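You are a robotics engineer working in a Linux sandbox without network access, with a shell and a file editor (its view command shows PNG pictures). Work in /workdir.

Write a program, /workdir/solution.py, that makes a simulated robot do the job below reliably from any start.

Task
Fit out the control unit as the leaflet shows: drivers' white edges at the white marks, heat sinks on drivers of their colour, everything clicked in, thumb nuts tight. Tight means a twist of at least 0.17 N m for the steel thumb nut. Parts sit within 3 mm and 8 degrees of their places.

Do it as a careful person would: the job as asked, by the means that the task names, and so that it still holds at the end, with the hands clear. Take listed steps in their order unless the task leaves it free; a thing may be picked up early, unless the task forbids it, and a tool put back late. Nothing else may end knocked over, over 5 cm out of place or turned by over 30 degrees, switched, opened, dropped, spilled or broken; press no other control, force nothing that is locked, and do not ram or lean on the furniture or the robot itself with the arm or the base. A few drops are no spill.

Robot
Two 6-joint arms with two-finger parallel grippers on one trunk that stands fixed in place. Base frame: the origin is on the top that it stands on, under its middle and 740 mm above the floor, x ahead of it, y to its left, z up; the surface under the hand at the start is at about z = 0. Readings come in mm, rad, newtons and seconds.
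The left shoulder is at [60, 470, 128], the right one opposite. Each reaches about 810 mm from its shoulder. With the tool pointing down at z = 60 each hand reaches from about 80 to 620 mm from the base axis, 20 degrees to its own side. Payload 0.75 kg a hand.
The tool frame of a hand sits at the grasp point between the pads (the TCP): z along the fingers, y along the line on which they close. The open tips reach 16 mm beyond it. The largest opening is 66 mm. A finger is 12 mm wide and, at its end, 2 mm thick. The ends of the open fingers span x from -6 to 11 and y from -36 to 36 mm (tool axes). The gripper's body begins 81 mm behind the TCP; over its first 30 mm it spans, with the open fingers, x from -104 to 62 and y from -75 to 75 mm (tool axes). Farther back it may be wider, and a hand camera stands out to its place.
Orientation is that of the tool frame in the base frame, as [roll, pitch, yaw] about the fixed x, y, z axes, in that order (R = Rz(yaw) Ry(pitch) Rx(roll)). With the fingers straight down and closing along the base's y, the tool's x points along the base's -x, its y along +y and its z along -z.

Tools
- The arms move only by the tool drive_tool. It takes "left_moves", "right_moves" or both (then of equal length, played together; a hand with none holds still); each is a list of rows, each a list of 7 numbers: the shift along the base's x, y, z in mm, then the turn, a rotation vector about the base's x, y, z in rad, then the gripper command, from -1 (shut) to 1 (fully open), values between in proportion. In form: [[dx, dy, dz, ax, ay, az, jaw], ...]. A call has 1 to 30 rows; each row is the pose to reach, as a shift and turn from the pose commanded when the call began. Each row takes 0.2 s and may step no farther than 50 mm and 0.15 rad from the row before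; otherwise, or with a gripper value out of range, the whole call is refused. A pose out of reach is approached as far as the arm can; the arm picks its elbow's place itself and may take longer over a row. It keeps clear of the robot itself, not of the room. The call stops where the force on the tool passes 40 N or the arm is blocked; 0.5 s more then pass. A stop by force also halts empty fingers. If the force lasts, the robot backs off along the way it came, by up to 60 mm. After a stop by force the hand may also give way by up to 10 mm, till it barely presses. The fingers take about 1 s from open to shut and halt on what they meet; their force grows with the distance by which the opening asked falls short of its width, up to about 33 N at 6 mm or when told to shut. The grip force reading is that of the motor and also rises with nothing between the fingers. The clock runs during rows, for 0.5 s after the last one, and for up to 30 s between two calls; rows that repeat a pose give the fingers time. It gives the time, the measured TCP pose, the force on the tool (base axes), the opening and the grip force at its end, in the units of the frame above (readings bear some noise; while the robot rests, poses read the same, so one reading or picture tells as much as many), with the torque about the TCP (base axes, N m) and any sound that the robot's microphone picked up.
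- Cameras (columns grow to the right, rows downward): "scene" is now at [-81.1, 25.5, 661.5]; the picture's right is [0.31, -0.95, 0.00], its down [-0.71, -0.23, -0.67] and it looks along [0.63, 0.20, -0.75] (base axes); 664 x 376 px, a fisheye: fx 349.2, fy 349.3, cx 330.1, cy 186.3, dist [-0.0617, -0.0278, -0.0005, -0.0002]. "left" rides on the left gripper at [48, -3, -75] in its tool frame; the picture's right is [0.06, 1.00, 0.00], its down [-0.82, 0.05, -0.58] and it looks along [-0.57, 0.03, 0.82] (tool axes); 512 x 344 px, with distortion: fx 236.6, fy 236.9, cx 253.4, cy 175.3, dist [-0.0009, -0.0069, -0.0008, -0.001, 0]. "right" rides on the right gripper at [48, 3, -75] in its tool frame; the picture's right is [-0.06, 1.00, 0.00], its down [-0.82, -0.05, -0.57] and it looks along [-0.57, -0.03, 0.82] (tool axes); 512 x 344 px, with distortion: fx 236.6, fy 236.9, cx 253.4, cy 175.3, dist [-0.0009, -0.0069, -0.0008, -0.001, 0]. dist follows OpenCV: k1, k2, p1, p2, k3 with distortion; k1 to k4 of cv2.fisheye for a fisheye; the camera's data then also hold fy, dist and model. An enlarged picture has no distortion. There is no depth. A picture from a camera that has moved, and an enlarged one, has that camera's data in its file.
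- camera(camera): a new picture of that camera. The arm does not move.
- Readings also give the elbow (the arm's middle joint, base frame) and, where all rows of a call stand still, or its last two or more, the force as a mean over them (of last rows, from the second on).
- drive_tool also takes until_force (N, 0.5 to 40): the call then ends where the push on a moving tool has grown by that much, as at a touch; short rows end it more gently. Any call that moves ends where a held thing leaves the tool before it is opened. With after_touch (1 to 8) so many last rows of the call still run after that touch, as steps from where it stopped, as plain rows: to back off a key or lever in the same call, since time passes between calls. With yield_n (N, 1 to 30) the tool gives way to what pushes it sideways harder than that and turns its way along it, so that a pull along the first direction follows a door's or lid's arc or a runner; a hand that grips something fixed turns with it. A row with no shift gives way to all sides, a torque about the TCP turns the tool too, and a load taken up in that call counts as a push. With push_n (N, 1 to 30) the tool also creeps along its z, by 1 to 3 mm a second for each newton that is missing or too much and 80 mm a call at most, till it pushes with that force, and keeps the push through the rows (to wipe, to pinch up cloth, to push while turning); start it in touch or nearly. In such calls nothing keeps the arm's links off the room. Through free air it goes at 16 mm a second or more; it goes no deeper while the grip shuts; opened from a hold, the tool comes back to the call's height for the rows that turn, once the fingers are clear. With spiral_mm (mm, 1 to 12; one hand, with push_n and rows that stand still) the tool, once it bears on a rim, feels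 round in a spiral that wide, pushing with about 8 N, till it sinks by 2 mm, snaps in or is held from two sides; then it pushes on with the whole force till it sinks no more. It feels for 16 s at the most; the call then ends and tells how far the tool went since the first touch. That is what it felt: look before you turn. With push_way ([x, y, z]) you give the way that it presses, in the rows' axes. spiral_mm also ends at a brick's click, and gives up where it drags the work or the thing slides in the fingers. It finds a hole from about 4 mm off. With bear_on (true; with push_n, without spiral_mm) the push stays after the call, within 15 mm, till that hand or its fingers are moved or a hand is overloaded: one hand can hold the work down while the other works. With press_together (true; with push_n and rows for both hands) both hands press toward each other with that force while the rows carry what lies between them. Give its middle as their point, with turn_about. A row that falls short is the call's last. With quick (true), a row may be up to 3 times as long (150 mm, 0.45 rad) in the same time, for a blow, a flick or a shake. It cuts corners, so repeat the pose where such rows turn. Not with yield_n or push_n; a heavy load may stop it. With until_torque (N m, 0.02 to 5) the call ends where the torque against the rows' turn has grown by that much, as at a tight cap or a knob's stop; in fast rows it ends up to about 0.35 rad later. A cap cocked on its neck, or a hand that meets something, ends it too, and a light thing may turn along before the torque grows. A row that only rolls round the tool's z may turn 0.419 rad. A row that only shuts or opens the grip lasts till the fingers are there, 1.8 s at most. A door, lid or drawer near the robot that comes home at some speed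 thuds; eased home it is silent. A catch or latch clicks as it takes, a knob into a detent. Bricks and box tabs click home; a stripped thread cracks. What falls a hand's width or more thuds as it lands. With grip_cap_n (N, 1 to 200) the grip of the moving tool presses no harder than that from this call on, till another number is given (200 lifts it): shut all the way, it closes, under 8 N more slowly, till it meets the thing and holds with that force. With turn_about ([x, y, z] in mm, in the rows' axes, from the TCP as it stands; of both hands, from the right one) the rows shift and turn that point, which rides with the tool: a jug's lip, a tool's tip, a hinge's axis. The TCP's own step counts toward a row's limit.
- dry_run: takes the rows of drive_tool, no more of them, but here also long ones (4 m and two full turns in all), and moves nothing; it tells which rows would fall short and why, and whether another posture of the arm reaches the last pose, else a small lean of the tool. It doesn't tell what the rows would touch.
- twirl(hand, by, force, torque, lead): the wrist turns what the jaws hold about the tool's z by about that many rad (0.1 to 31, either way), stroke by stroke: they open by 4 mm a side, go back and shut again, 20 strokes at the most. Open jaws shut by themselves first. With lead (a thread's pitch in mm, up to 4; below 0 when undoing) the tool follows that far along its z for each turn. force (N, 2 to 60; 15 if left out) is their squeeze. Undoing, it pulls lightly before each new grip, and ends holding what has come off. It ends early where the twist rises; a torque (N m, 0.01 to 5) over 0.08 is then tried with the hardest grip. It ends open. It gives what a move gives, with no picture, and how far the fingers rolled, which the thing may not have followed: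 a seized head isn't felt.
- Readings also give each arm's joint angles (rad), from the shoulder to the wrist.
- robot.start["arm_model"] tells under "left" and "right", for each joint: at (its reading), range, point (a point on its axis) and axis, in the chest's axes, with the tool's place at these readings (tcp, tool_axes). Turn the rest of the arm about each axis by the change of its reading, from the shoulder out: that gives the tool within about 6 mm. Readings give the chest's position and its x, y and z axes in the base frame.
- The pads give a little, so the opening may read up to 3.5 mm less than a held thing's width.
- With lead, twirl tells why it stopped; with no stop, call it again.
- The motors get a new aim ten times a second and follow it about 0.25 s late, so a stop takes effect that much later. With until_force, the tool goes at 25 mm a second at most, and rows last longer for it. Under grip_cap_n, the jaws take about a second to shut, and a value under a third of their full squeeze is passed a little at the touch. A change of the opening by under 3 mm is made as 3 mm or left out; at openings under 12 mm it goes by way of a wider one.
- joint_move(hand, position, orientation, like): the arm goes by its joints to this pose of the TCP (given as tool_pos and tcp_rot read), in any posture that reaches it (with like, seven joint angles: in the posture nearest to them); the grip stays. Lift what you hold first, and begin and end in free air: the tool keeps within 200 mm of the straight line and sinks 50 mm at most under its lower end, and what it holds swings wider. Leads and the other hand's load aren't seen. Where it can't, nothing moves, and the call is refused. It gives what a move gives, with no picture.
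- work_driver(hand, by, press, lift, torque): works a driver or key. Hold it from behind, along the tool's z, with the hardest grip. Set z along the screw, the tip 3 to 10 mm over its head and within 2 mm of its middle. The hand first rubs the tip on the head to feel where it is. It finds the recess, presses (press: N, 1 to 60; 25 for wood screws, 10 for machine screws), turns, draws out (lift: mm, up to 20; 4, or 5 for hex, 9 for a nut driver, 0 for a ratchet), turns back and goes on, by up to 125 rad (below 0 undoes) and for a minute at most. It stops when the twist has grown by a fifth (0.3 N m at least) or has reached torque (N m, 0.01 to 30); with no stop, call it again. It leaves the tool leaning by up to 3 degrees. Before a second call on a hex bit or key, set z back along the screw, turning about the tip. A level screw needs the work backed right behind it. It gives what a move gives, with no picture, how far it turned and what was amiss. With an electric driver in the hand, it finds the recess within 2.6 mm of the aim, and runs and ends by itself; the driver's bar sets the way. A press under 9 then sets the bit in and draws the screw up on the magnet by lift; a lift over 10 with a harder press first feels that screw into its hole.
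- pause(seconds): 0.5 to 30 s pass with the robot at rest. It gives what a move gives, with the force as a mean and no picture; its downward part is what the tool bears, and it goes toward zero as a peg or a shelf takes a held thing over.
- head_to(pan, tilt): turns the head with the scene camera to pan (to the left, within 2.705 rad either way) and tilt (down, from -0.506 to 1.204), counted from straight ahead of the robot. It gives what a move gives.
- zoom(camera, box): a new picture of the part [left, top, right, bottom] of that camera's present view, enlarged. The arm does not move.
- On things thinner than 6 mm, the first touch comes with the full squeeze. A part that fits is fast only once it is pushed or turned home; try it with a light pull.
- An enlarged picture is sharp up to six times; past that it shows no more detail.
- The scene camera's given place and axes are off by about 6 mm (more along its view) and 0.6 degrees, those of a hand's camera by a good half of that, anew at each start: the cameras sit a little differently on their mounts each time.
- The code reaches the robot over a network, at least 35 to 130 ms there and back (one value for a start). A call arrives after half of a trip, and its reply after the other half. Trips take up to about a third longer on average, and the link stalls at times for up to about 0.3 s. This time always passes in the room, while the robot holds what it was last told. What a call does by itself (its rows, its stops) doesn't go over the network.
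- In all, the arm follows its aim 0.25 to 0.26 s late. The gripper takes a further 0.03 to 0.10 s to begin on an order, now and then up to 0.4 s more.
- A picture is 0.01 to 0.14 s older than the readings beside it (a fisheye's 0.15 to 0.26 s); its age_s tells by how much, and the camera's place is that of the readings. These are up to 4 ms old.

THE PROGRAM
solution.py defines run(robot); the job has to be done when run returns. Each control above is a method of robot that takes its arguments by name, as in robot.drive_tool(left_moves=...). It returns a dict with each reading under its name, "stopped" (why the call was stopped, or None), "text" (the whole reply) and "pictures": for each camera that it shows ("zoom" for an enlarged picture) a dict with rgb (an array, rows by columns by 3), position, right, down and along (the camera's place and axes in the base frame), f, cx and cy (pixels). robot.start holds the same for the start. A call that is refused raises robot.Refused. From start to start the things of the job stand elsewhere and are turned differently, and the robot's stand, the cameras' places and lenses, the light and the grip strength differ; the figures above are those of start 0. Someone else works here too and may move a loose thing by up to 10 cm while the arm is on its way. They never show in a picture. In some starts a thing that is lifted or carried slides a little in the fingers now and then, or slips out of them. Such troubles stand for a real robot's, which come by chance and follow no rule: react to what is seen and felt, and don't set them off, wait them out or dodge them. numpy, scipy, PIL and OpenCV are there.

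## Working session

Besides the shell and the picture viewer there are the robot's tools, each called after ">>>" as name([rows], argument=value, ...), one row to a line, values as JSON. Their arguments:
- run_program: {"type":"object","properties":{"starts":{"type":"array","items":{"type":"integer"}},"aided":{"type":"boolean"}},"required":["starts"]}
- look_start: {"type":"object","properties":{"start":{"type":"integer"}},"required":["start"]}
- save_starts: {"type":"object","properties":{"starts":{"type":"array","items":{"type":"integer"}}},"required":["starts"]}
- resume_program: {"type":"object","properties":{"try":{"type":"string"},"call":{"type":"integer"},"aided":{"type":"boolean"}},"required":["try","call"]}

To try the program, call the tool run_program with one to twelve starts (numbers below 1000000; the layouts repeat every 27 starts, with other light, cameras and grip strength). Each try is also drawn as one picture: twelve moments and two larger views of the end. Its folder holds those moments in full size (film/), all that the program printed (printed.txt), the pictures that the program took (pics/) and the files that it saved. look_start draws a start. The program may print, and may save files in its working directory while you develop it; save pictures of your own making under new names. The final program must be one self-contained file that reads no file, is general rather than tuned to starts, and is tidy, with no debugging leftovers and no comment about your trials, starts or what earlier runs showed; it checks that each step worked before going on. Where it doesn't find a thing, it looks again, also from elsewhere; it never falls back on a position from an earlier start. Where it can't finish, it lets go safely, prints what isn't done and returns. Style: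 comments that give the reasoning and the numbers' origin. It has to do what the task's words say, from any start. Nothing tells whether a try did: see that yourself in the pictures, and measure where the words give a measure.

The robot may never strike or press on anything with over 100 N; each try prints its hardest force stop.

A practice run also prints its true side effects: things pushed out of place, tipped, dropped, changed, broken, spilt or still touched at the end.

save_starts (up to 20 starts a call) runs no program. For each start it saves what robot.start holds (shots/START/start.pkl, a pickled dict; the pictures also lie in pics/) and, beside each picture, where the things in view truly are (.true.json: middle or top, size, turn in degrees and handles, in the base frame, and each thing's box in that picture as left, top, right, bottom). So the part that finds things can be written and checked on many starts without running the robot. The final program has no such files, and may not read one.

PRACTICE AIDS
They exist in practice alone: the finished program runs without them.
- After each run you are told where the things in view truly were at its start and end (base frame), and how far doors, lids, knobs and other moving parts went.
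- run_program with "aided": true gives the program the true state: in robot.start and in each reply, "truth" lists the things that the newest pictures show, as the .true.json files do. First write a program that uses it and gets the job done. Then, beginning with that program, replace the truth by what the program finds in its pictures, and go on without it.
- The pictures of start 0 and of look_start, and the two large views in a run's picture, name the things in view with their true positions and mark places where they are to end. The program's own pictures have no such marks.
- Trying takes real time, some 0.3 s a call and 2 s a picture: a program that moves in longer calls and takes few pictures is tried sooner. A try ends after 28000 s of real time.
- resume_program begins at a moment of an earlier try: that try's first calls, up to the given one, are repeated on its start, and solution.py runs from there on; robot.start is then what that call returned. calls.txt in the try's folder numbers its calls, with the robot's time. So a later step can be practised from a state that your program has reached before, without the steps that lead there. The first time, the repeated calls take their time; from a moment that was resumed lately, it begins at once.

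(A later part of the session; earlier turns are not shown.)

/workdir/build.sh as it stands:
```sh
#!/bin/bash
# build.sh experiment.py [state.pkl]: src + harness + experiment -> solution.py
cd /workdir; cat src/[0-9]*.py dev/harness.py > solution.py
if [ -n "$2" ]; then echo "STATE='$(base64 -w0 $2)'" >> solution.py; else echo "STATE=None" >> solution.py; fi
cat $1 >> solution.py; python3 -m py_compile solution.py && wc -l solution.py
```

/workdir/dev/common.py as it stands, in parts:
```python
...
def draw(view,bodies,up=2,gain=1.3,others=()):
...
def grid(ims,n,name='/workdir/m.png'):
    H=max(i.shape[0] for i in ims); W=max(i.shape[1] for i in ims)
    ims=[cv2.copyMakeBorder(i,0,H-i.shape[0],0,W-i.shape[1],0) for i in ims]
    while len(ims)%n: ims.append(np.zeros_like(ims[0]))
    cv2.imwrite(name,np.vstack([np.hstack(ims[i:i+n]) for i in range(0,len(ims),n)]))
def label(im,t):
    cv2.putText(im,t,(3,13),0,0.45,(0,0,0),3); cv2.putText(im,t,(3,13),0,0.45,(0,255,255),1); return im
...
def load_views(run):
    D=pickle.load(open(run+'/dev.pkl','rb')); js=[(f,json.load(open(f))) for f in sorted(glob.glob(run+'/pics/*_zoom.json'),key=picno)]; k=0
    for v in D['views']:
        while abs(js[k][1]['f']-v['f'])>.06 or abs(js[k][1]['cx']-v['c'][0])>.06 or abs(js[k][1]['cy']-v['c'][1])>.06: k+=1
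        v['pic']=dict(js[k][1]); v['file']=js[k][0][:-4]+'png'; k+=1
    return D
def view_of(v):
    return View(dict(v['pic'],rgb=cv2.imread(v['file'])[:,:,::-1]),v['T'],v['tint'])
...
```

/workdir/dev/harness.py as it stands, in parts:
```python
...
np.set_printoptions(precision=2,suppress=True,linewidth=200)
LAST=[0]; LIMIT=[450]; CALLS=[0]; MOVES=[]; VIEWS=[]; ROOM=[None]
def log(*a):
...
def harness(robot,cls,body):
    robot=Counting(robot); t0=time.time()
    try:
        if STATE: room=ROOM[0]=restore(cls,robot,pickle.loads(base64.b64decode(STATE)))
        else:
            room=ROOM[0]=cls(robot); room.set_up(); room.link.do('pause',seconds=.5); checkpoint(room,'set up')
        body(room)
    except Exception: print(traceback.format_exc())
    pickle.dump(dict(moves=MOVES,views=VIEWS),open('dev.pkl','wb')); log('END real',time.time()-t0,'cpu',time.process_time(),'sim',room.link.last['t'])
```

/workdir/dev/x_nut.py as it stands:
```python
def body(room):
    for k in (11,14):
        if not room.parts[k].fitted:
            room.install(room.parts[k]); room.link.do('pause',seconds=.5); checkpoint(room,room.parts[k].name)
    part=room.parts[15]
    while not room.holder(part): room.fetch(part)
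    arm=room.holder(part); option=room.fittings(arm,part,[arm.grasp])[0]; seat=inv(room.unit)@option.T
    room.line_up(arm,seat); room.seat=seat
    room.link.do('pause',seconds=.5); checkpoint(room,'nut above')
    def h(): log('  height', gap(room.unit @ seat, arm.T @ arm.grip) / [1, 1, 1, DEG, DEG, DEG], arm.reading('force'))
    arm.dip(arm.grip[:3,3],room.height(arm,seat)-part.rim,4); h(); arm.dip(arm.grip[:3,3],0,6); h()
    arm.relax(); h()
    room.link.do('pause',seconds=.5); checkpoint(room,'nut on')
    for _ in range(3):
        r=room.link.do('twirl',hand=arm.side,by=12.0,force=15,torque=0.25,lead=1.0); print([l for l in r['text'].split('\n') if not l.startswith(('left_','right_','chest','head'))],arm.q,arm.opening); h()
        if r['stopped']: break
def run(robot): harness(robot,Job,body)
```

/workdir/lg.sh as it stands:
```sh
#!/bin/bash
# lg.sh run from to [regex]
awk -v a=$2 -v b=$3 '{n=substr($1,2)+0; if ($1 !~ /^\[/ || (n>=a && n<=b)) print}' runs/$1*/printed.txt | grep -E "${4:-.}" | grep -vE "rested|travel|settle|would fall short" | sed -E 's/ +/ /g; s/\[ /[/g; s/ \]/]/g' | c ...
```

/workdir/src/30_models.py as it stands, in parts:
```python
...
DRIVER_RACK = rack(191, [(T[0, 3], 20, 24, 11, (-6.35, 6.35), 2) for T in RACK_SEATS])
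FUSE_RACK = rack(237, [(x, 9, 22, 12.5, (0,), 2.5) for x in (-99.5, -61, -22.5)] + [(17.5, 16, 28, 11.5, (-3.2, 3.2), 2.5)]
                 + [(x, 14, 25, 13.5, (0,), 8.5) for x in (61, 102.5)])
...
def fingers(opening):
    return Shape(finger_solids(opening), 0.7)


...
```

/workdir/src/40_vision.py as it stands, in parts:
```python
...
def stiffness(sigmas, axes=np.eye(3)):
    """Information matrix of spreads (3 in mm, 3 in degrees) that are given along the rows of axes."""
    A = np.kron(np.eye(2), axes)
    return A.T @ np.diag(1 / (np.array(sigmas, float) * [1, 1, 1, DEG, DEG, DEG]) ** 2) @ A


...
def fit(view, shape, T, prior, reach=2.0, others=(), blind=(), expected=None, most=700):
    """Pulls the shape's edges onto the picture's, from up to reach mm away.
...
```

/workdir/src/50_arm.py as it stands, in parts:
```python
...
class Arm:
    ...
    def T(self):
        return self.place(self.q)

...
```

```bash
cd /workdir; W=140 ./lg.sh 031 0 220 '^\[' | grep -E "eye|calibrate|see |TROUBLE|PLAN|rack|at part|shut" | head -70
```

```text
[3] eye left 0.81 [-0.49 0.28 -0.6 0. 0. 0.]
[5] eye left 0.76 [-0.5 0.27 -0.62 0. 0. 0.]
[8] eye right 0.91 [0.87 -1.72 -1.57 0.01 -0. -0.]
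[10] eye right 0.72 [0.86 -1.66 -1.59 0.01 -0. -0.]
[30] calibrate [0.02 0.02 0.03 0.15 0.06 0.03] [-4.78 -4.47 -0.87 0.17 -0. -0.04 -0.24 -1.06 1.14 3.09 -2.84 -0.51 -0.03 0.13 0.08 0.03 0. -
[33] calibrate [0.08 0.15 0.03 0.22 0.24 0.05] [-12.11 -3.56 -0.54 0.06 0.25 -0.12 -0.78 -0.5 -0.03 2.99 -2.2 -0.79 0.22 0.3 0. 0.05 -0.04 -
[37] calibrate [0.15 0.09 0.17 0.15 0.22 0.26] [-12.8 -3.64 -0.41 0.14 0.32 -0.13 -0.83 -0.48 -0.03 2.98 -2.29 -0.9 0.01 0.15 0.54 -0.04 -0.
[40] calibrate [0.27 0.23 0.44 0.32 0.37 0.32] [-13.39 -4.94 0.5 0.15 0.35 -0.13 -0.83 -0.21 -0.32 2.97 -2.24 -0.89 -0.32 0.15 1.06 -0.03 -0
[43] calibrate [0.44 0.4 0.59 0.42 0.63 0.37] [-13.24 -5.15 0.19 0.13 0.33 -0.13 -0.8 -0.24 -0.35 2.96 -2.23 -0.86 -0.26 0.13 1.02 -0.06 -0.
[46] calibrate [0.37 0.67 0.66 0.38 0.61 0.32] [-13. -5.02 0.21 0.14 0.32 -0.13 -0.79 -0.25 -0.31 2.97 -2.25 -0.84 -0.18 0.13 1.03 -0.07 -0.
[49] calibrate [0.28 0.72 0.85 0.43 0.61 0.32] [-13.66 -4.71 0.44 0.11 0.4 -0.13 -0.84 -0.31 -0.29 2.95 -2.24 -0.91 -0.22 0.17 1.02 -0.05 -0
[56] calibrate [0.01 0. 0.01 0.03 0.05 0.02] [-3.13 -0.01 -0.35 0.02 -0.1 -0.13 -0.79 -0.74 0.57 0.06 -1.69 -0.04 -0.05 0.04 0.05 0.01 0.01 
[60] calibrate [0.26 0.01 0.3 0.1 0.3 0.14] [-11.43 -2.49 -2.28 0.18 0.56 -0. -0.02 -0.89 -0.23 0.18 -0.95 0.65 -0.16 -0.57 -0.6 -0.04 0.08 
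[63] calibrate [0.07 0.29 0.35 0.49 1.07 0.67] [-11.88 -0.86 -0.13 0.15 0.61 -0.03 -0.16 -0.39 -0.58 0.35 -0.96 0.44 -0.67 -0.86 0. -0.08 0.
[66] calibrate [0.21 0.07 0.6 0.51 1.13 1.24] [-11.92 -0.58 0.43 0.22 0.58 -0.02 -0.15 -0.41 -0.56 0.27 -1.07 0.42 -1.02 -0.82 0.18 -0.09 0.
[70] calibrate [0.47 0.58 1.07 0.72 1.26 1.09] [-12.43 -1.2 -0.61 0.03 0.69 -0.01 -0.07 -0.52 -0.4 0.35 -1.24 0.53 -0.18 -0.2 0.18 -0.17 -0.
[74] calibrate [0.55 0.46 0.97 1.1 1.1 1.06] [-12.53 -1.36 -0.19 0.03 0.67 -0.01 -0.05 -0.44 -0.42 0.35 -1.22 0.57 -0.19 -0.12 0.21 -0.15 -0
[77] calibrate [0.74 0.41 1.09 1.1 1.15 0.98] [-11.84 -1.38 -0.93 0.08 0.63 -0.01 -0.08 -0.57 -0.37 0.31 -1.18 0.52 -0.31 -0.08 0.04 -0.12 -
[85] see white relay 24 0.0 -0.21 [340.48 -384.42 7.] moved [-3.19 6.89 -1.] tilt 0.0
[85] see white relay 300 0.14 0.03 [342.06 -383.12 14.4] moved [-1.61 8.18 6.4] tilt 11.2
[89] see white relay 24 0.0 -0.22 [344.23 -383.17 5.77] moved [1.57 4.88 -2.23] tilt 10.48
[89] see white relay 300 0.0 0.04 [343.36 -385.57 9.42] moved [0.71 2.48 1.42] tilt 5.65
[93] see white relay 24 0.03 -0.43 [390.84 -176.97 5.61] moved [2.26 -4.58 -2.39] tilt 3.81
[93] see white relay 300 0.06 -0.24 [384.51 -173.86 14.95] moved [-4.07 -1.46 6.95] tilt 5.63
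[97] see white relay 24 0.05 -0.56 [437.53 -215.36 7.36] moved [3.02 0.97 -0.64] tilt 3.62
[97] see white relay 300 0.09 -0.18 [393.57 -177.29 13.5] moved [-40.94 39.03 5.5] tilt 37.48
[101] rack 0.64 731 [2.98 -2.14 4.11 0. 0. -0.]
[101] see white relay 24 0.24 0.06 [226.51 -220.39 11.66] moved [2.28 2.05 3.66] tilt 15.55
[101] see white relay 300 0.0 0.16 [210.6 -284.54 18.57] moved [-13.63 -62.09 10.57] tilt 21.37
[105] rack 0.61 574 [1.45 0.2 -2.43 -0. 0. 0.]
[105] see white relay 24 0.34 0.19 [213.89 -300.92 9.23] moved [-3.75 1.25 1.23] tilt 3.98
[105] see white relay 300 0.0 0.24 [210.72 -328.03 17.06] moved [-6.91 -25.86 9.06] tilt 20.11
[109] rack 0.66 476 [-0.05 -0.94 -2.43 -0. -0. 0.]
[109] see white relay 24 0.14 0.03 [223.55 -213.91 10.14] moved [-7.28 -71.2 2.14] tilt 7.36
[109] see white relay 300 0.41 0.14 [226.53 -123.74 22.67] moved [-4.29 18.98 14.67] tilt 42.76
[115] rack 0.84 618 [-2.19 2.86 2.98 0. 0.01 -0.]
[115] see white relay 24 0.08 -0.03 [215.72 337.92 6.01] moved [-2.05 21.98 -1.99] tilt 8.12
[115] see white relay 300 0.23 0.14 [214.31 320.04 13.96] moved [-3.46 4.1 5.96] tilt 3.36
[119] rack 0.83 416 [-0.06 1.06 -3.21 -0. 0. 0.]
[119] see white relay 24 0.21 0.05 [216.7 334.5 6.17] moved [-0.96 -61.43 -1.83] tilt 4.37
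[119] see white relay 300 0.39 0.11 [217.15 338.96 23.34] moved [-0.51 -56.97 15.34] tilt 12.93
[123] rack 0.89 286 [-0.19 -0.25 -2.74 0. -0. 0.]
[123] see white relay 24 0.1 0.04 [216.13 287.81 8.62] moved [-1.75 51.86 0.62] tilt 7.44
[123] see white relay 300 0.32 0.12 [214.87 245.39 11.98] moved [-3.01 9.44 3.98] tilt 20.69
[127] see white relay 24 0.13 -0.01 [233. 87.56 49.48] moved [-76.3 42.49 -0.72] tilt 17.86
[127] see white relay 300 0.63 0.11 [297.55 87.76 62.25] moved [-11.75 42.69 12.05] tilt 21.19
[127] PLAN white relay 3 left 0 0.0 1.11 left 0.0 0.05
[131] see white relay 24 0.1 -0.1 [298.68 81.02 48.54] moved [1.13 -6.73 -13.72] tilt 5.03
[131] see white relay 300 0.3 0.14 [298.72 82. 57.45] moved [1.17 -5.76 -4.8] tilt 7.25
[131] TROUBLE the white relay is not where it was
[153] see white relay 24 0.0 -0.21 [340.45 -384.35 7.] moved [-3.19 6.88 -1.] tilt 0.0
[153] see white relay 300 0.16 0.01 [344.24 -385.82 14.11] moved [0.59 5.41 6.11] tilt 1.01
[157] see white relay 24 0.0 -0.22 [342.42 -383.59 7.] moved [-0.24 4.46 -1.] tilt 0.0
[157] see white relay 300 0.24 0.0 [340.81 -384.47 13.56] moved [-1.85 3.58 5.56] tilt 2.98
[161] see white relay 24 0.0 -0.22 [342.02 -385.98 7.] moved [-0.63 2.07 -1.] tilt 0.0
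[161] see white relay 300 0.2 0.0 [342.84 -386.81 13.98] moved [0.2 1.23 5.98] tilt 4.34
[165] see white relay 24 0.04 -0.4 [390.25 -174.64 6.78] moved [1.68 -2.25 -1.22] tilt 3.24
[165] see white relay 300 0.05 -0.26 [383.74 -175.09 16.19] moved [-4.83 -2.7 8.19] tilt 2.69
[169] see white relay 24 0.03 -0.55 [437.11 -215.09 6.29] moved [2.61 1.23 -1.71] tilt 1.79
[169] see white relay 300 0.07 -0.21 [394.3 -177.8 12.67] moved [-40.2 38.52 4.67] tilt 32.91
[173] rack 0.64 711 [2.97 -2.31 4.04 0. 0. 0.]
[173] see white relay 24 0.35 0.16 [214.1 -302.12 10.6] moved [-10.05 -79.69 2.6] tilt 16.7
[173] see white relay 300 0.0 0.15 [210.53 -284.58 18.31] moved [-13.62 -62.15 10.31] tilt 21.85
[177] rack 0.62 572 [1.21 0.15 -2.35 -0. 0. -0.]
[177] see white relay 24 0.34 0.19 [213.76 -300.62 8.53] moved [-3.81 1.54 0.53] tilt 3.67
[177] see white relay 300 0.39 0.28 [214.87 -327.74 9.07] moved [-2.7 -25.59 1.07] tilt 25.42
[181] rack 0.68 476 [-0.07 -0.37 -2.5 -0. 0. -0.]
[181] see white relay 24 0.12 -0.01 [223.76 -213.15 6.84] moved [-6.97 -70.44 -1.16] tilt 6.63
[181] see white relay 300 0.42 0.16 [227.09 -123.52 22.69] moved [-3.64 19.18 14.69] tilt 42.88
[186] rack 0.84 636 [-2.42 3.02 2.8 0. 0.01 -0.]
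```

```bash
cd /workdir; rm -f m.png; python3 - <<'E'
exec(open('/workdir/dev/common.py').read())
D=load_views('runs/031_start1'); st=pickle.load(open(glob.glob('runs/031_start1/state_*.pkl')[0],'rb')); ims=[]
for v in D['views']:
    if v['call'] in (101,105,109,115):
        view=view_of(v); k='fuse' if v['side']=='right' else 'driver'; sh=FUSE_RACK if k=='fuse' else DRIVER_RACK; T=st['racks'][k]
        hand=[(fingers(round(v['opening']*2)/2),v['tool'])]
        f=fit(view,sh,T,stiffness([6,6,1.5,.3,.3,2],T[:3,:3]),6,hand,hand)
        ims.append(label(draw(view,[(sh,f.T)],1.5,1.0,hand),f"{v['call']} {f.score:.2f} z {f.T[2,3]:.1f}"))
grid(ims,2)
E
```

```text
(no output)
```

View /workdir/m.png

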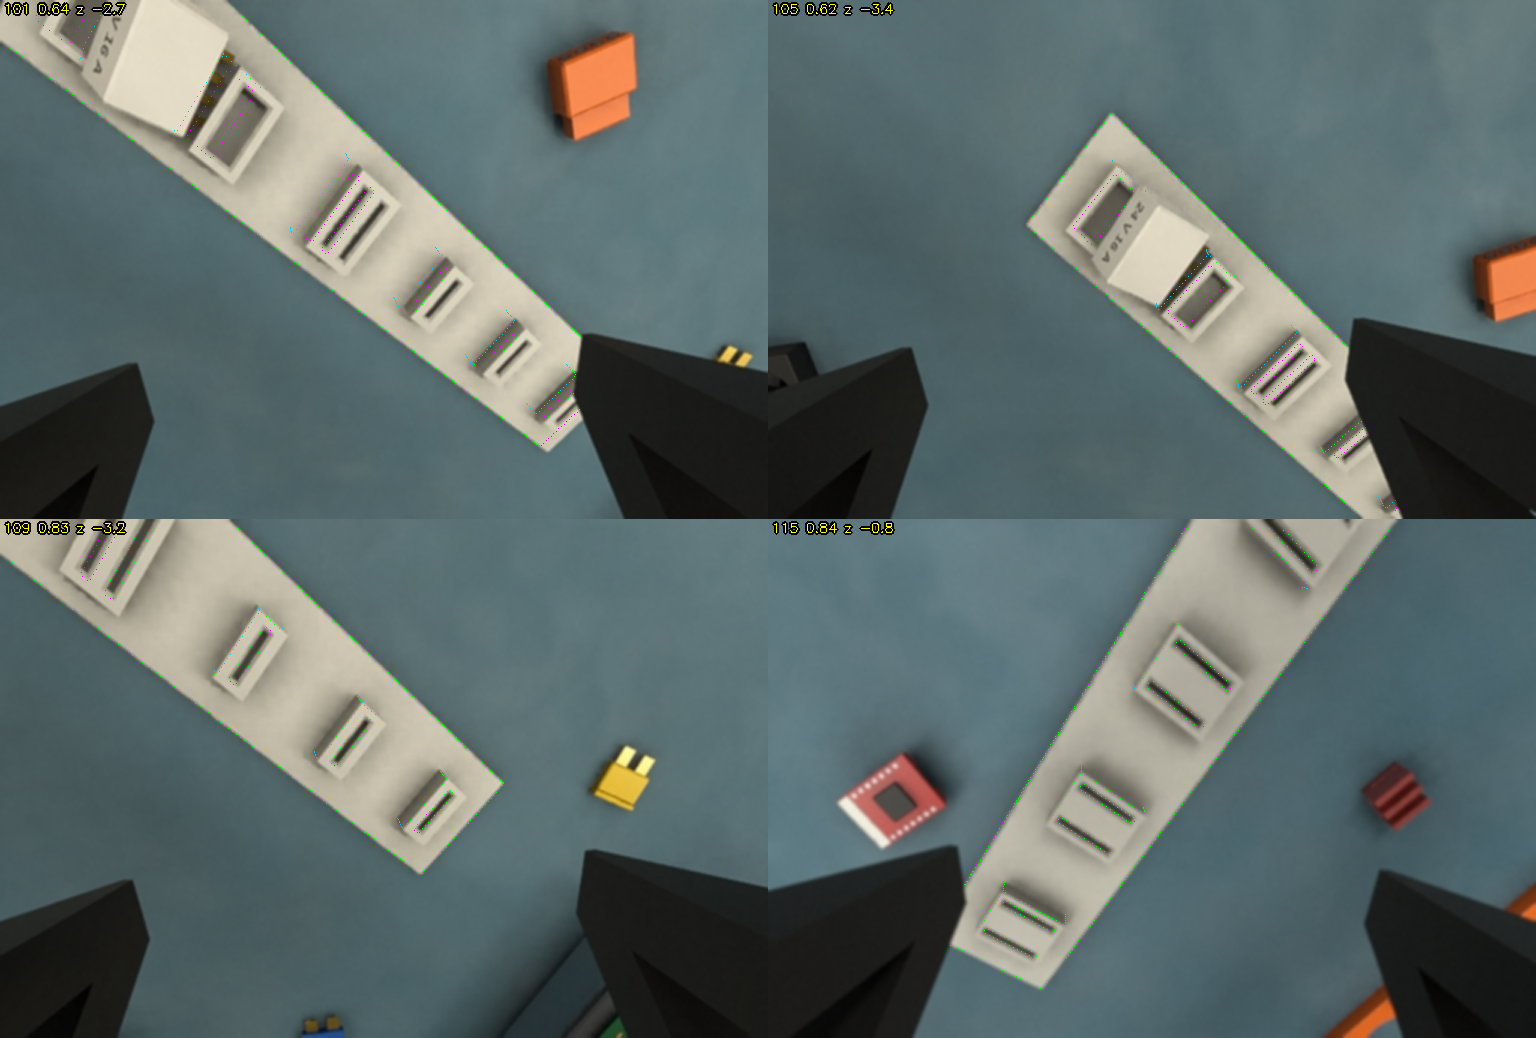

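```bash
cd /workdir; ls runs/031_start1/*.pkl; sed -i 's/for k in (11,14):/for k in (14,):/' dev/x_nut.py; sed -i 's/LIMIT=\[450\]/LIMIT=[300]/; s/except Exception: print(traceback.format_exc())/except Exception: print("EXC",[l.strip() for l in traceback.format_exc().split("\\n") if l.startswith("  File") or (l and l[0]!=" ")][-7:])/' dev/harness.py; ./build.sh dev/x_nut.py runs/031_start1/state_80.pkl
```

```text
runs/031_start1/dev.pkl
runs/031_start1/state_80.pkl
2103 solution.py
```

>>> resume_program(try="031_start1", call=80, aided=true)

```text
start 1: the program ran to its end; ended at 789 s after 301 calls; force stops 0; side effects: none; picture: runs/032_start1/film.png
truly, at the start (base frame, mm): control unit middle [314.0, 46.0, 47.0], turned -174.0 degrees; fan bridge middle [384.0, 280.0, 7.0], turned -92.0 degrees; red motor driver middle [166.0, 261.0, 7.0], turned -22.0 degrees; green motor driver middle [180.0, 460.0, 7.0], turned 167.0 degrees; blue motor driver middle [147.0, 182.0, 7.0], turned -118.0 degrees; purple motor driver middle [97.0, 348.0, 7.0], turned 133.0 degrees; red heat sink middle [297.0, 353.0, 7.0], turned 80.0 degrees; green heat sink middle [240.0, 157.0, 7.0], turned -134.0 degrees; blue heat sink middle [221.0, 452.0, 7.0], turned 165.0 degrees; purple heat sink middle [308.0, 150.0, 7.0], turned -20.0 degrees; red blade fuse middle [366.0, -286.0, 3.0], turned 149.0 degrees; blue blade fuse middle [340.0, -93.0, 3.0], turned -143.0 degrees; yellow blade fuse middle [186.0, -63.0, 3.0], turned -167.0 degrees; relay middle [217.0, -302.0, 15.0], turned -95.0 degrees; green terminal block middle [127.0, -354.0, 6.0], turned -167.0 degrees; orange terminal block middle [152.0, -196.0, 6.0], turned 56.0 degrees
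truly, at the end (base frame, mm): control unit middle [314.0, 46.0, 47.0], turned -174.0 degrees; fan bridge middle [384.0, 280.0, 7.0], turned -92.0 degrees; red motor driver middle [166.0, 261.0, 7.0], turned -22.0 degrees; green motor driver middle [180.0, 460.0, 7.0], turned 167.0 degrees; blue motor driver middle [147.0, 182.0, 7.0], turned -118.0 degrees; purple motor driver middle [97.0, 348.0, 7.0], turned 133.0 degrees; red heat sink middle [297.0, 353.0, 7.0], turned 80.0 degrees; blue heat sink middle [221.0, 452.0, 7.0], turned 165.0 degrees; purple heat sink middle [308.0, 150.0, 7.0], turned -20.0 degrees; red blade fuse middle [366.0, -286.0, 3.0], turned 149.0 degrees; blue blade fuse middle [340.0, -93.0, 3.0], turned -143.0 degrees; yellow blade fuse middle [186.0, -63.0, 3.0], turned -167.0 degrees; relay middle [217.0, -302.0, 15.0], turned -95.0 degrees; green terminal block middle [127.0, -354.0, 6.0], turned -167.0 degrees; orange terminal block middle [152.0, -196.0, 6.0], turned 56.0 degrees; steel thumb nut middle [391.0, -172.0, 7.0], turned 92.0 degrees
 orange bridge 300 0.0 -0.08 [273.52 323.24  64.33] moved [123.52  23.24  56.33] tilt 30.93
[332]   travel left 1 23 30
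[333] TEXT ['s far as the arm can: row 1 (row 1: joint 5 at its end (1 is at the shoulder); short by 13.0 mm and 0.052 rad)']
[334] TEXT ['as far as the arm can: row 6 (row 6: joint 5 at its end (1 is at the shoulder); short by 17.0 mm and 0.07 rad)']
[335]   travel right 1 13 30
[338]   see orange bridge 30 0.0 -0.96 [ 116.77 -129.71    6.5 ] moved [-183.23   20.29   -1.5 ] tilt 0.04
[338]   see orange bridge 300 0.0 -0.08 [ 204.03 -251.55  106.  ] moved [ -95.97 -101.55   98.  ] tilt 0.0
[338]   travel right 1 13 30
[340]   travel left 1 16 30
[341] TEXT ['s far as the arm can: row 8 (row 8: joint 5 at its end (1 is at the shoulder); short by 24.0 mm and 0.122 rad)']
[344]   see orange bridge 30 0.0 0.78 [397.68 276.3  -10.68] moved [ 97.68 126.3  -18.68] tilt 4.44
[344]   see orange bridge 300 0.0 0.75 [397.26 276.35 -10.25] moved [ 97.26 126.35 -18.25] tilt 4.34
[344]   travel left 1 18 19.56
[345] TEXT ['s far as the arm can: row 9 (row 9: joint 5 at its end (1 is at the shoulder); short by 10.0 mm and 0.052 rad)']
[347]   travel right 1 9 30
[350]   see orange bridge 30 0.0 -0.66 [ 139.16 -236.71    6.52] moved [-160.84   63.29   -1.48] tilt 0.18
[350]   see orange bridge 300 0.0 -0.13 [ 178.6  -299.68   25.  ] moved [-121.4     0.32   17.  ] tilt 0.0
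[350]   travel right 1 9 30
[352]   travel left 1 18 30
[353] TEXT ['s far as the arm can: row 6 (row 6: joint 5 at its end (1 is at the shoulder); short by 26.0 mm and 0.105 rad)']
[356]   see orange bridge 30 0.76 0.93 [380.36 278.54   6.29] moved [ 80.36 -21.46  -1.71] tilt 1.64
[356] PLAN orange bridge 3 left 1 1.92 5.86 left 1.92 2.85
[357]   travel left 1 19 30
[361]   see orange bridge 30 0.0 0.08 [383.02 276.42   6.62] moved [ 2.66 -2.11  0.33] tilt 2.73
[361]   see orange bridge 300 0.0 0.05 [385.62 271.68   2.81] moved [ 5.26 -6.86 -3.47] tilt 7.17
[361] TROUBLE the orange bridge is not where it was
[363]       rested [ 384.27  -65.72   38.   -233.18  258.38  -94.67]
[364]       rested [-3.83 -0.45 -0.21  5.01 -0.33 -3.81]
[364]   travel left 1 20 26.21
EXC ['File "solution.py", line 1610, in inspect', 'File "solution.py", line 963, in open_to', 'File "solution.py", line 2047, in follow', 'File "solution.py", line 933, in follow', 'File "solution.py", line 811, in do', 'File "solution.py", line 2038, in g', 'SystemError: dev limit']
[381] END real 480.67 cpu 166.45 sim 778.1
```

```bash
cd /workdir; ls; wc -l src/* dev/harness.py; ls runs | tail -5
```

```text
__pycache__
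build.sh
dev
lg.sh
m.png
m2.png
pics
runs
seq.sh
shots
show_truth.py
solution.py
src
start0
    88 src/10_maths.py
   117 src/20_solids.py
   202 src/30_models.py
   164 src/40_vision.py
   132 src/45_search.py
   338 src/50_arm.py
   142 src/55_survey.py
   205 src/60_room.py
   169 src/65_grasps.py
   383 src/70_skills.py
    82 src/90_job.py
    63 dev/harness.py
  2085 total
028_start1
029_start1
030_start1
031_start1
032_start1
```

```bash
cd /workdir; cat src/10_maths* src/20_solids* src/30_models*
```

```text
import collections
import functools
import itertools

import cv2
import numpy as np
from scipy.optimize import least_squares, linear_sum_assignment
from scipy.spatial import ConvexHull
from scipy.spatial.transform import Rotation

# ------------------------------------------------------------------ poses (4 x 4 matrices; mm, rad)

DEG = np.pi / 180
EYE = np.eye(4)
UP = np.array([0.0, 0.0, 1.0])


def pose(R=np.eye(3), p=(0, 0, 0)):
    T = np.eye(4)
    T[:3, :3], T[:3, 3] = R, p
    return T


def shift(x=0.0, y=0.0, z=0.0):
    return pose(p=(x, y, z))


def rx(a):
    c, s = np.cos(a), np.sin(a)
    return np.array([[1, 0, 0], [0, c, -s], [0, s, c]])


def ry(a):
    c, s = np.cos(a), np.sin(a)
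    return np.array([[c, 0, s], [0, 1, 0], [-s, 0, c]])


def rz(a):
    c, s = np.cos(a), np.sin(a)
    return np.array([[c, -s, 0], [s, c, 0], [0, 0, 1]])


def inv(T):
    return pose(T[:3, :3].T, -T[:3, :3].T @ T[:3, 3])


def carry(T, points):
    return np.asarray(points, float) @ T[:3, :3].T + T[:3, 3]


def rotvec(R):
    return Rotation.from_matrix(R[:3, :3]).as_rotvec()


def rotation(w):
    return cv2.Rodrigues(np.asarray(w, float))[0]


def step(x):
    """The pose that shifts by x[:3] and turns by the rotation vector x[3:]."""
    return pose(rotation(x[3:]), x[:3])


def gap(A, B):
    """Shift and rotation vector from pose A to pose B, in A's axes: A @ step(gap(A, B)) is B."""
    D = inv(A) @ B
    return np.r_[D[:3, 3], rotvec(D)]


def norm(v):
    return float(np.linalg.norm(v))


def unit(v):
    return v / (np.linalg.norm(v, axis=-1, keepdims=True) + 1e-12)


def wrap(a):
    return (a + np.pi) % (2 * np.pi) - np.pi


def yaw_of(T):
    return np.arctan2(T[1, 0], T[0, 0])


def flat(x, y, yaw, z=0.0):
    return pose(rz(yaw), (x, y, z))


# ------------------------------------------------------------------ shapes made of convex solids

# Colours of faces that look up, as the cameras show them under neutral light (RGB).
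PAINTS = {
    'mat': (88, 112, 124), 'black': (48, 46, 45), 'finger': (30, 30, 30), 'case': (72, 70, 73),
    'pcb': (45, 92, 52), 'white': (225, 220, 208), 'steel': (120, 118, 116), 'brass': (160, 128, 50),
    'red': (190, 42, 36), 'green': (58, 160, 72), 'blue': (35, 80, 180), 'purple': (120, 60, 170),
    'yellow': (222, 182, 32), 'orange': (225, 105, 42), 'hole': (16, 16, 16),
}
PAINT_NO = {name: i for i, name in enumerate(PAINTS)}
PAINT_RGB = np.array(list(PAINTS.values()), float)


class Solid:
    """The convex hull of some points. A decal is drawn but takes no room."""

    def __init__(self, points, paint, decal=False):
        self.points = np.array(points, float)
        self.paint, self.decal = PAINT_NO[paint], decal
        planes = []
        for e in ConvexHull(self.points).equations:
            if not any(np.abs(e - known).max() < 1e-4 for known in planes):
                planes.append(e)
        self.planes = np.array(planes)
        self.middle = (self.points.min(0) + self.points.max(0)) / 2
        self.radius = np.linalg.norm(self.points - self.middle, axis=1).max()
        on = np.abs(self.points @ self.planes[:, :3].T + self.planes[:, 3]) < 1e-4
        shared = np.triu(on.astype(int) @ on.T.astype(int), 1)
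        self.edges = [(a, b, *np.flatnonzero(on[a] & on[b])[:2]) for a, b in np.argwhere(shared >= 2)]


def box(x, y, z, paint, bevel=0.0, decal=False):
    """x, y, z: (low, high), or one number for a width centred on 0."""
    spans = np.array([s if np.ndim(s) else (-s / 2, s / 2) for s in (x, y, z)], float)
    middle, half = spans.mean(1), np.abs(spans[:, 1] - spans[:, 0]) / 2
    halves = [half - bevel * (1 - axis) for axis in np.eye(3)] if bevel else [half]
    return Solid([middle + h * s for h in halves for s in itertools.product((-1, 1), repeat=3)], paint, decal)


def about(middle, width):
    return middle - width / 2, middle + width / 2


def disc(x, y, width, z, paint, sides=24, decal=False):
    angles = np.arange(sides) * 2 * np.pi / sides
    return Solid([(x + width / 2 * np.cos(a), y + width / 2 * np.sin(a), h) for h in z for a in angles], paint, decal)


class Shape:
    """Solids that move as one, with points sampled along their edges every so many mm."""

    def __init__(self, solids, spacing=0.7):
        self.solids = solids
        corners = np.vstack([s.points for s in solids])
        self.low, self.high = corners.min(0), corners.max(0)
        self.middle, self.radius = (self.low + self.high) / 2, norm(self.high - self.low) / 2
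        self.corners = corners[ConvexHull(corners).vertices]
        rows = []
        for k, solid in enumerate(solids):
            for a, b, f, g in solid.edges:
                A, B = solid.points[a], solid.points[b]
                if norm(B - A) > 0.8:
                    n = max(1, round(norm(B - A) / spacing))
                    rows += [np.r_[A + (B - A) * (i + 0.5) / n, unit(B - A), solid.planes[f, :3], solid.planes[g, :3],
                                   k, a, b] for i in range(n)]
        rows = np.array(rows)
        rows = rows[self.distance(rows[:, :3]) > -0.03]
        self.edge_at, self.edge_way, self.face_a, self.face_b = (rows[:, i:i + 3] for i in (0, 3, 6, 9))
        self.edge_id = rows[:, 12:].astype(int)
        self.edge_sharp = (self.face_a * self.face_b).sum(1) < np.cos(35 * DEG)

    def distance(self, points):
        """Lower bound of each point's distance from the shape, below 0 inside."""
        best = np.full(len(points), np.inf)
        for s in self.solids:
            if not s.decal:
                best = np.minimum(best, (points @ s.planes[:, :3].T + s.planes[:, 3]).max(1))
        return best


def cast(bodies, origin, rays):
    """First hit of each unit ray on the (shape, pose) pairs: depth, paint, normal and number of the body."""
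    n = len(rays)
    depth, paint, body = np.full(n, np.inf), np.zeros(n, int), np.full(n, -1)
    normal = np.tile([0.0, 0.0, 1.0], (n, 1))

    def passing(middle, radius, d):
        along = d @ middle
        return (middle @ middle - along * along < radius * radius) & (along > -radius)

    for k, (shape, T) in enumerate(bodies):
        R = T[:3, :3]
        o = (origin - T[:3, 3]) @ R
        chosen = np.flatnonzero(passing(carry(T, shape.middle) - origin, shape.radius, rays))
        local = rays[chosen] @ R
        for s in shape.solids if len(chosen) else ():
            near = np.flatnonzero(passing(s.middle - o, s.radius, local))
            if not len(near):
                continue
            slope = local[near] @ s.planes[:, :3].T
            t = -(s.planes[:, :3] @ o + s.planes[:, 3]) / np.where(slope == 0, 1e-12, slope)
            entering = np.where(slope < 0, t, -np.inf)
            face = entering.argmax(1)
            enter = entering[np.arange(len(near)), face]
            index = chosen[near]
            hit = (enter < np.where(slope < 0, np.inf, t).min(1)) & (enter > 0) & (enter < depth[index])
            index = index[hit]
            depth[index], paint[index], body[index] = enter[hit], s.paint, k
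            normal[index] = s.planes[face[hit], :3] @ R.T
    return depth, paint, normal, body


def shaded(paint, normal):
    """The light comes from above: upright faces show about half as bright as those that look up."""
    return PAINT_RGB[paint] * (0.5 + 0.5 * np.clip(normal[:, 2:], -0.3, 1))


# ------------------------------------------------------------------ the things of the job
# All sizes were measured from close pictures. A part's origin is the middle of the face that it sits on
# when it is fitted, with z up and x along the unit.

PCB_TOP, POST_TOP, STUD_TOP = 42.2, 76.2, 94.0
BACK_ROW, FRONT_ROW, POST_X = 22.0, -30.0, 95.0
# The leaflet's order, from the unit's -x end.
DRIVER_X = {'red': -54.0, 'green': -18.0, 'blue': 18.0, 'purple': 54.0}
FUSE_X = {'red': -70.0, 'blue': -47.0, 'yellow': -24.0}
RELAY_X = 4.0
BLOCK_X = {'green': 36.0, 'orange': 65.0}
SOCKET_TOP = {'driver': 50.65, 'fuse': 52.15, 'relay': 51.2, 'block': 53.2}
CHIP_TOP, CHIP_Y, BRIDGE_TOP, NUT_TOP = 7.4, 1.5, 8.8, 13.0
SIDES = (-1, 1)


def unit_solids():
    def socket(kind, x, y, width, depth, paint):
        return box(about(x, width), about(y, depth), (PCB_TOP, SOCKET_TOP[kind]), paint)

    solids = [box(210, 130, (6, 37.1), 'case'), box(170, 112.1, (39.6, PCB_TOP), 'pcb'),
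              box(10, about(-6, 10), (PCB_TOP, 42.9), 'black'), socket('relay', RELAY_X, FRONT_ROW, 16.2, 28.1, 'white')]
    for x in DRIVER_X.values():
        solids += [socket('driver', x, BACK_ROW, 20, 24, 'black'), box(about(x, 14.3), (4.85, 8.1), (PCB_TOP, 42.4), 'white')]
    solids += [socket('fuse', x, FRONT_ROW, 9, 22, 'black') for x in FUSE_X.values()]
    solids += [socket('block', x, FRONT_ROW, 14.1, 25.1, colour) for colour, x in BLOCK_X.items()]
    for side in SIDES:
        solids += [box(about(side * POST_X, 16), about(BACK_ROW, 30), (36, POST_TOP), 'case', 0.9),
                   disc(side * POST_X, BACK_ROW, 5.8, (POST_TOP, STUD_TOP), 'white', 12)]
        solids += [disc(side * 80, y, 5, (PCB_TOP, 43.6), 'steel', 10) for y in (-51, 51)]
    return solids


def driver_solids(colour):
    solids = [box(18, (-12.45, 12.5), (4, 5.4), colour), box(16.9, (-12.5, -8.73), (3.99, 5.85), 'white'),
              box(8.9, about(CHIP_Y, 8.9), (5.4, CHIP_TOP), 'black')]
    for side in SIDES:
        solids += [box(about(side * 6.35, 4.3), 23.6, (0, 4), colour)]
        solids += [box(about(side * 6.35, 0.65), about((k - 3.5) * 2.54, 0.65), (-5.8, 0), 'brass') for k in range(8)]
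    return solids


def sink_solids(colour):
    return [box(14, 14, (0, 3.6), colour)] + [box(14, about(y, 2.4), (3, 13), colour) for y in (-5.8, 0, 5.8)]


def fuse_solids(colour):
    return [box(4, 18, (0, 11), colour, 0.6), box(5, 19, (10.4, 12.4), colour, 0.3)] + [
        box(0.6, about(side * 4.7, 5.3), (-6.6, 0), 'brass') for side in SIDES]


def relay_solids(colour):
    return [box(14, 28, (0, 24), colour, 0.8)] + [box(about(side * 3.2, 0.6), about((k - 1.5) * 5.85, 2.6), (-5.8, 0), 'brass')
                                                   for side in SIDES for k in range(4)]


def block_solids(colour):
    return [box(12, 22, (0, 15), colour, 0.8), box(7, 18, (-7.8, 1), colour, 0.5)] + [
        disc(0, y, 3, (14, 15.05), 'white', 8, decal=True) for y in (-7.5, -2.5, 2.5, 7.5)]


def bridge_solids(colour):
    solids, top = [], (BRIDGE_TOP - 1, BRIDGE_TOP + 0.02)
    for s in SIDES:
        solids += [box((s * 28, s * 106), 26, (0, BRIDGE_TOP), colour), disc(s * POST_X, 0, 6.8, top, 'hole', 16, decal=True)]
        for t in SIDES:
            solids += [box((s * 21.9, s * 24.8), (t * 13, t * 24.8), (top[0], 13), colour),
                       box((s * 13, s * 20.5), (t * 21.9, t * 24.8), (top[0], 13), colour)]
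    # The plate in the middle, as wedges round its hole.
    ways = [np.array([np.cos(a), np.sin(a)]) for a in np.arange(17) * np.pi / 8]
    for pair in zip(ways, ways[1:]):
        ring = [p for way in pair for p in (17.2 * way, way / np.abs(way).max() * [28, 25])]
        solids.append(Solid([(*p, z) for p in ring for z in (0, BRIDGE_TOP)], colour))
    return solids


def nut_solids(colour):
    """Its polished sides mirror the mat."""
    return [disc(0, 0, 22.6, (12, NUT_TOP + 0.02), colour, decal=True), disc(0, 0, 23.2, (4.5, 12.5), 'mat'),
            disc(0, 0, 13.5, (0, 5), 'mat', 12), disc(0, 0, 6.45, (12, NUT_TOP + 0.04), 'hole', 16, decal=True)]


def fan_solids(colour):
    return [box(40, 40, (0, 15), colour, 0.4), disc(0, 0, 17.3, (14, 15.02), 'white', decal=True)]


def rack(length, sockets):
    """The parts came in two racks. sockets: x, width, depth, height, and the middles and width of its slots."""
    solids = [box(length, 44.5, (0, 2.5), 'white')]
    for x, width, depth, top, slots, slot in sockets:
        solids += [box(about(x, width), depth, (1, top), 'white')]
        solids += [box(about(x + dx, slot), depth - 4, (top - 1, top + 0.02), 'case', decal=True) for dx in slots]
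    return Shape(solids, 1.5)


UNIT = Shape(unit_solids(), 1.5)
RACK_SEATS = [shift(x, 0, 11) for x in (-72, -24, 24, 72)]
DRIVER_RACK = rack(191, [(T[0, 3], 20, 24, 11, (-6.35, 6.35), 2) for T in RACK_SEATS])
FUSE_RACK = rack(237, [(x, 9, 22, 12.5, (0,), 2.5) for x in (-99.5, -61, -22.5)] + [(17.5, 16, 28, 11.5, (-3.2, 3.2), 2.5)]
                 + [(x, 14, 25, 13.5, (0,), 8.5) for x in (61, 102.5)])
# The leaflet is an A3 board that leans back by 30 degrees; its origin is the middle of its foot.
LEAFLET = Shape([Solid([(x, y, z) for y in (-210, 210) for x, z in ((0, 0), (150, 257), (200, 0))], 'white')], 6)
ARM_BASE = Shape([disc(0, 0, 220, (0, 22), 'case', 12), disc(0, 0, 150, (0, 190), 'case', 12), box((-220, 0), 130, (0, 90), 'case')], 8)
HEAD_POST = Shape([disc(5, 0, 110, (0, 12), 'steel', 12),
                   Solid([(x, y, z) for y in (-40, 40) for x, z in ((-40, 0), (45, 0), (-120, 400), (-40, 400))], 'case')], 8)
LYING = ry(np.pi / 2)


class Part:
    """A part of the job. seat is its place in the unit's frame; T is where it is, None while that is unknown."""

    def __init__(self, kind, colour, solids, seat, turns=2, lying=False):
        self.kind, self.colour, self.name = kind, colour, f'{colour} {kind}'
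        self.shape, self.seat, self.lying = Shape(solids(colour), 1.0 if kind == 'bridge' else 0.5), seat, lying
        self.turns = turns      # so many turns about its z leave it looking the same
        self.T, self.fitted = None, False
        self.hints = []                             # places where it may be
        self.failures = collections.Counter()       # by arm and grasp
        # At this height above its seat it first meets something: with its pins, or on the studs or the lugs.
        self.rim = {'bridge': STUD_TOP - POST_TOP, 'nut': STUD_TOP - POST_TOP - BRIDGE_TOP, 'fan': 4.2}.get(kind, -self.shape.low[2])

    def twins(self, T):
        return [T @ pose(rz(2 * np.pi * k / self.turns)) for k in range(self.turns)]

    def turned_like(self, T, like):
        """The same thing as at T, described by the pose that is nearest to like."""
        M = T[:3, :3].T @ like[:3, :3]
        angle, period = np.arctan2(M[1, 0] - M[0, 1], M[0, 0] + M[1, 1]), 2 * np.pi / self.turns
        return T @ pose(rz(angle if self.kind == 'nut' else period * round(angle / period)))

    def resting(self, R, spot):
        """Its pose when it is turned by R and rests on the level of that spot, with its middle over it."""
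        middle = R @ self.shape.middle
        return pose(R, (spot[0] - middle[0], spot[1] - middle[1], spot[2] - (self.shape.corners @ R[2]).min()))

    def usual_poses(self, spot):
        yaws = np.arange(0, 360 / (1 if self.lying else self.turns), 6 if self.kind == 'bridge' else 15) * DEG
        return [self.resting(rz(yaw) @ (LYING if self.lying else np.eye(3)), spot) for yaw in yaws]

    def any_poses(self, spot):
        """Rotations some 25 degrees apart."""
        ups = [(0, 0), (np.pi, 0)] + [(lean * DEG, a) for lean, n in ((25, 6), (55, 10), (90, 12), (135, 8))
                                      for a in np.arange(0, 2 * np.pi / self.turns - 0.01, 2 * np.pi / n)]
        return [self.resting(rz(yaw) @ ry(lean) @ rz(a), spot) for lean, a in ups for yaw in np.arange(0, 360, 24) * DEG]


def spot_under(place, unit_pose):
    """The spot on the table, or on the unit's board, under a place."""
    on_unit = (np.abs(carry(inv(unit_pose), place)[:2]) < UNIT.high[:2]).all()
    return np.array([place[0], place[1], PCB_TOP * on_unit])


def parts_in_order():
    """The leaflet's steps 2 to 9."""
    on_driver, on_bridge = SOCKET_TOP['driver'] + CHIP_TOP, POST_TOP + BRIDGE_TOP
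    return [
        *(Part('driver', c, driver_solids, shift(x, BACK_ROW, SOCKET_TOP['driver']), 1) for c, x in DRIVER_X.items()),
        *(Part('sink', c, sink_solids, shift(x, BACK_ROW + CHIP_Y, on_driver)) for c, x in DRIVER_X.items()),
        *(Part('fuse', c, fuse_solids, shift(x, FRONT_ROW, SOCKET_TOP['fuse']), lying=True) for c, x in FUSE_X.items()),
        Part('relay', 'white', relay_solids, shift(RELAY_X, FRONT_ROW, SOCKET_TOP['relay']), lying=True),
        *(Part('block', c, block_solids, shift(x, FRONT_ROW, SOCKET_TOP['block']), lying=True) for c, x in BLOCK_X.items()),
        Part('bridge', 'orange', bridge_solids, shift(0, BACK_ROW, POST_TOP)),
        *(Part('nut', 'steel', nut_solids, shift(side * POST_X, BACK_ROW, on_bridge), 12) for side in SIDES),
        Part('fan', 'black', fan_solids, shift(0, BACK_ROW, on_bridge), 4)]


# ------------------------------------------------------------------ the hand, in its tool frame

TIP = np.array([3.3, 0.0, 16.0])        # the middle between the fingers' ends, which are 10 mm wide


def finger_solids(opening):
    """Each finger is an A-frame. From its end, the inner face falls back by 0.10 mm a mm and the outer by 0.46."""
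    solids = []
    for side in SIDES:
        def prism(*corners):
            return Solid([(x, side * (opening / 2 + y), z) for x, z in corners
                          for y in (0.103 * (16 - max(z, -34)), 1.8 + 0.455 * (16 - max(z, -34)))], 'finger')

        solids += [prism((3.3, 16), (8.3, 16), (17.9, -34), (8.2, -34), (2, -1.5)),
                   prism((3.3, 16), (-1.7, 16), (-20.1, -34), (-9.9, -34), (2, -1.5)),
                   prism((17.9, -34), (8.2, -34), (19, -58), (27, -60), (29, -52), (27, -46)),
                   prism((-20.1, -34), (-9.9, -34), (-18, -58), (-28, -58)), prism((-27, -56), (26, -56), (22, -70), (-22, -70))]
    return solids


@functools.cache
def fingers(opening):
    return Shape(finger_solids(opening), 0.7)


# Rail, camera, empty camera mount and wrist, each a little larger than it shows in pictures.
HAND_BODY = Shape([box((-28, 30), 152, (-112, -68), 'black'), box((25, 64), 40, (-115, -64), 'black'),
                   box((-105, -20), 56, (-140, -80), 'black'), box(70, 84, (-235, -112), 'black')], 8)


@functools.cache
def hand_points(opening):
    """Points on the fingers, and on the rest of the hand."""
    on_fingers = fingers(2).edge_at[::5]
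    return on_fingers + np.outer(np.sign(on_fingers[:, 1]), [0, opening / 2 - 1, 0]), HAND_BODY.edge_at
```

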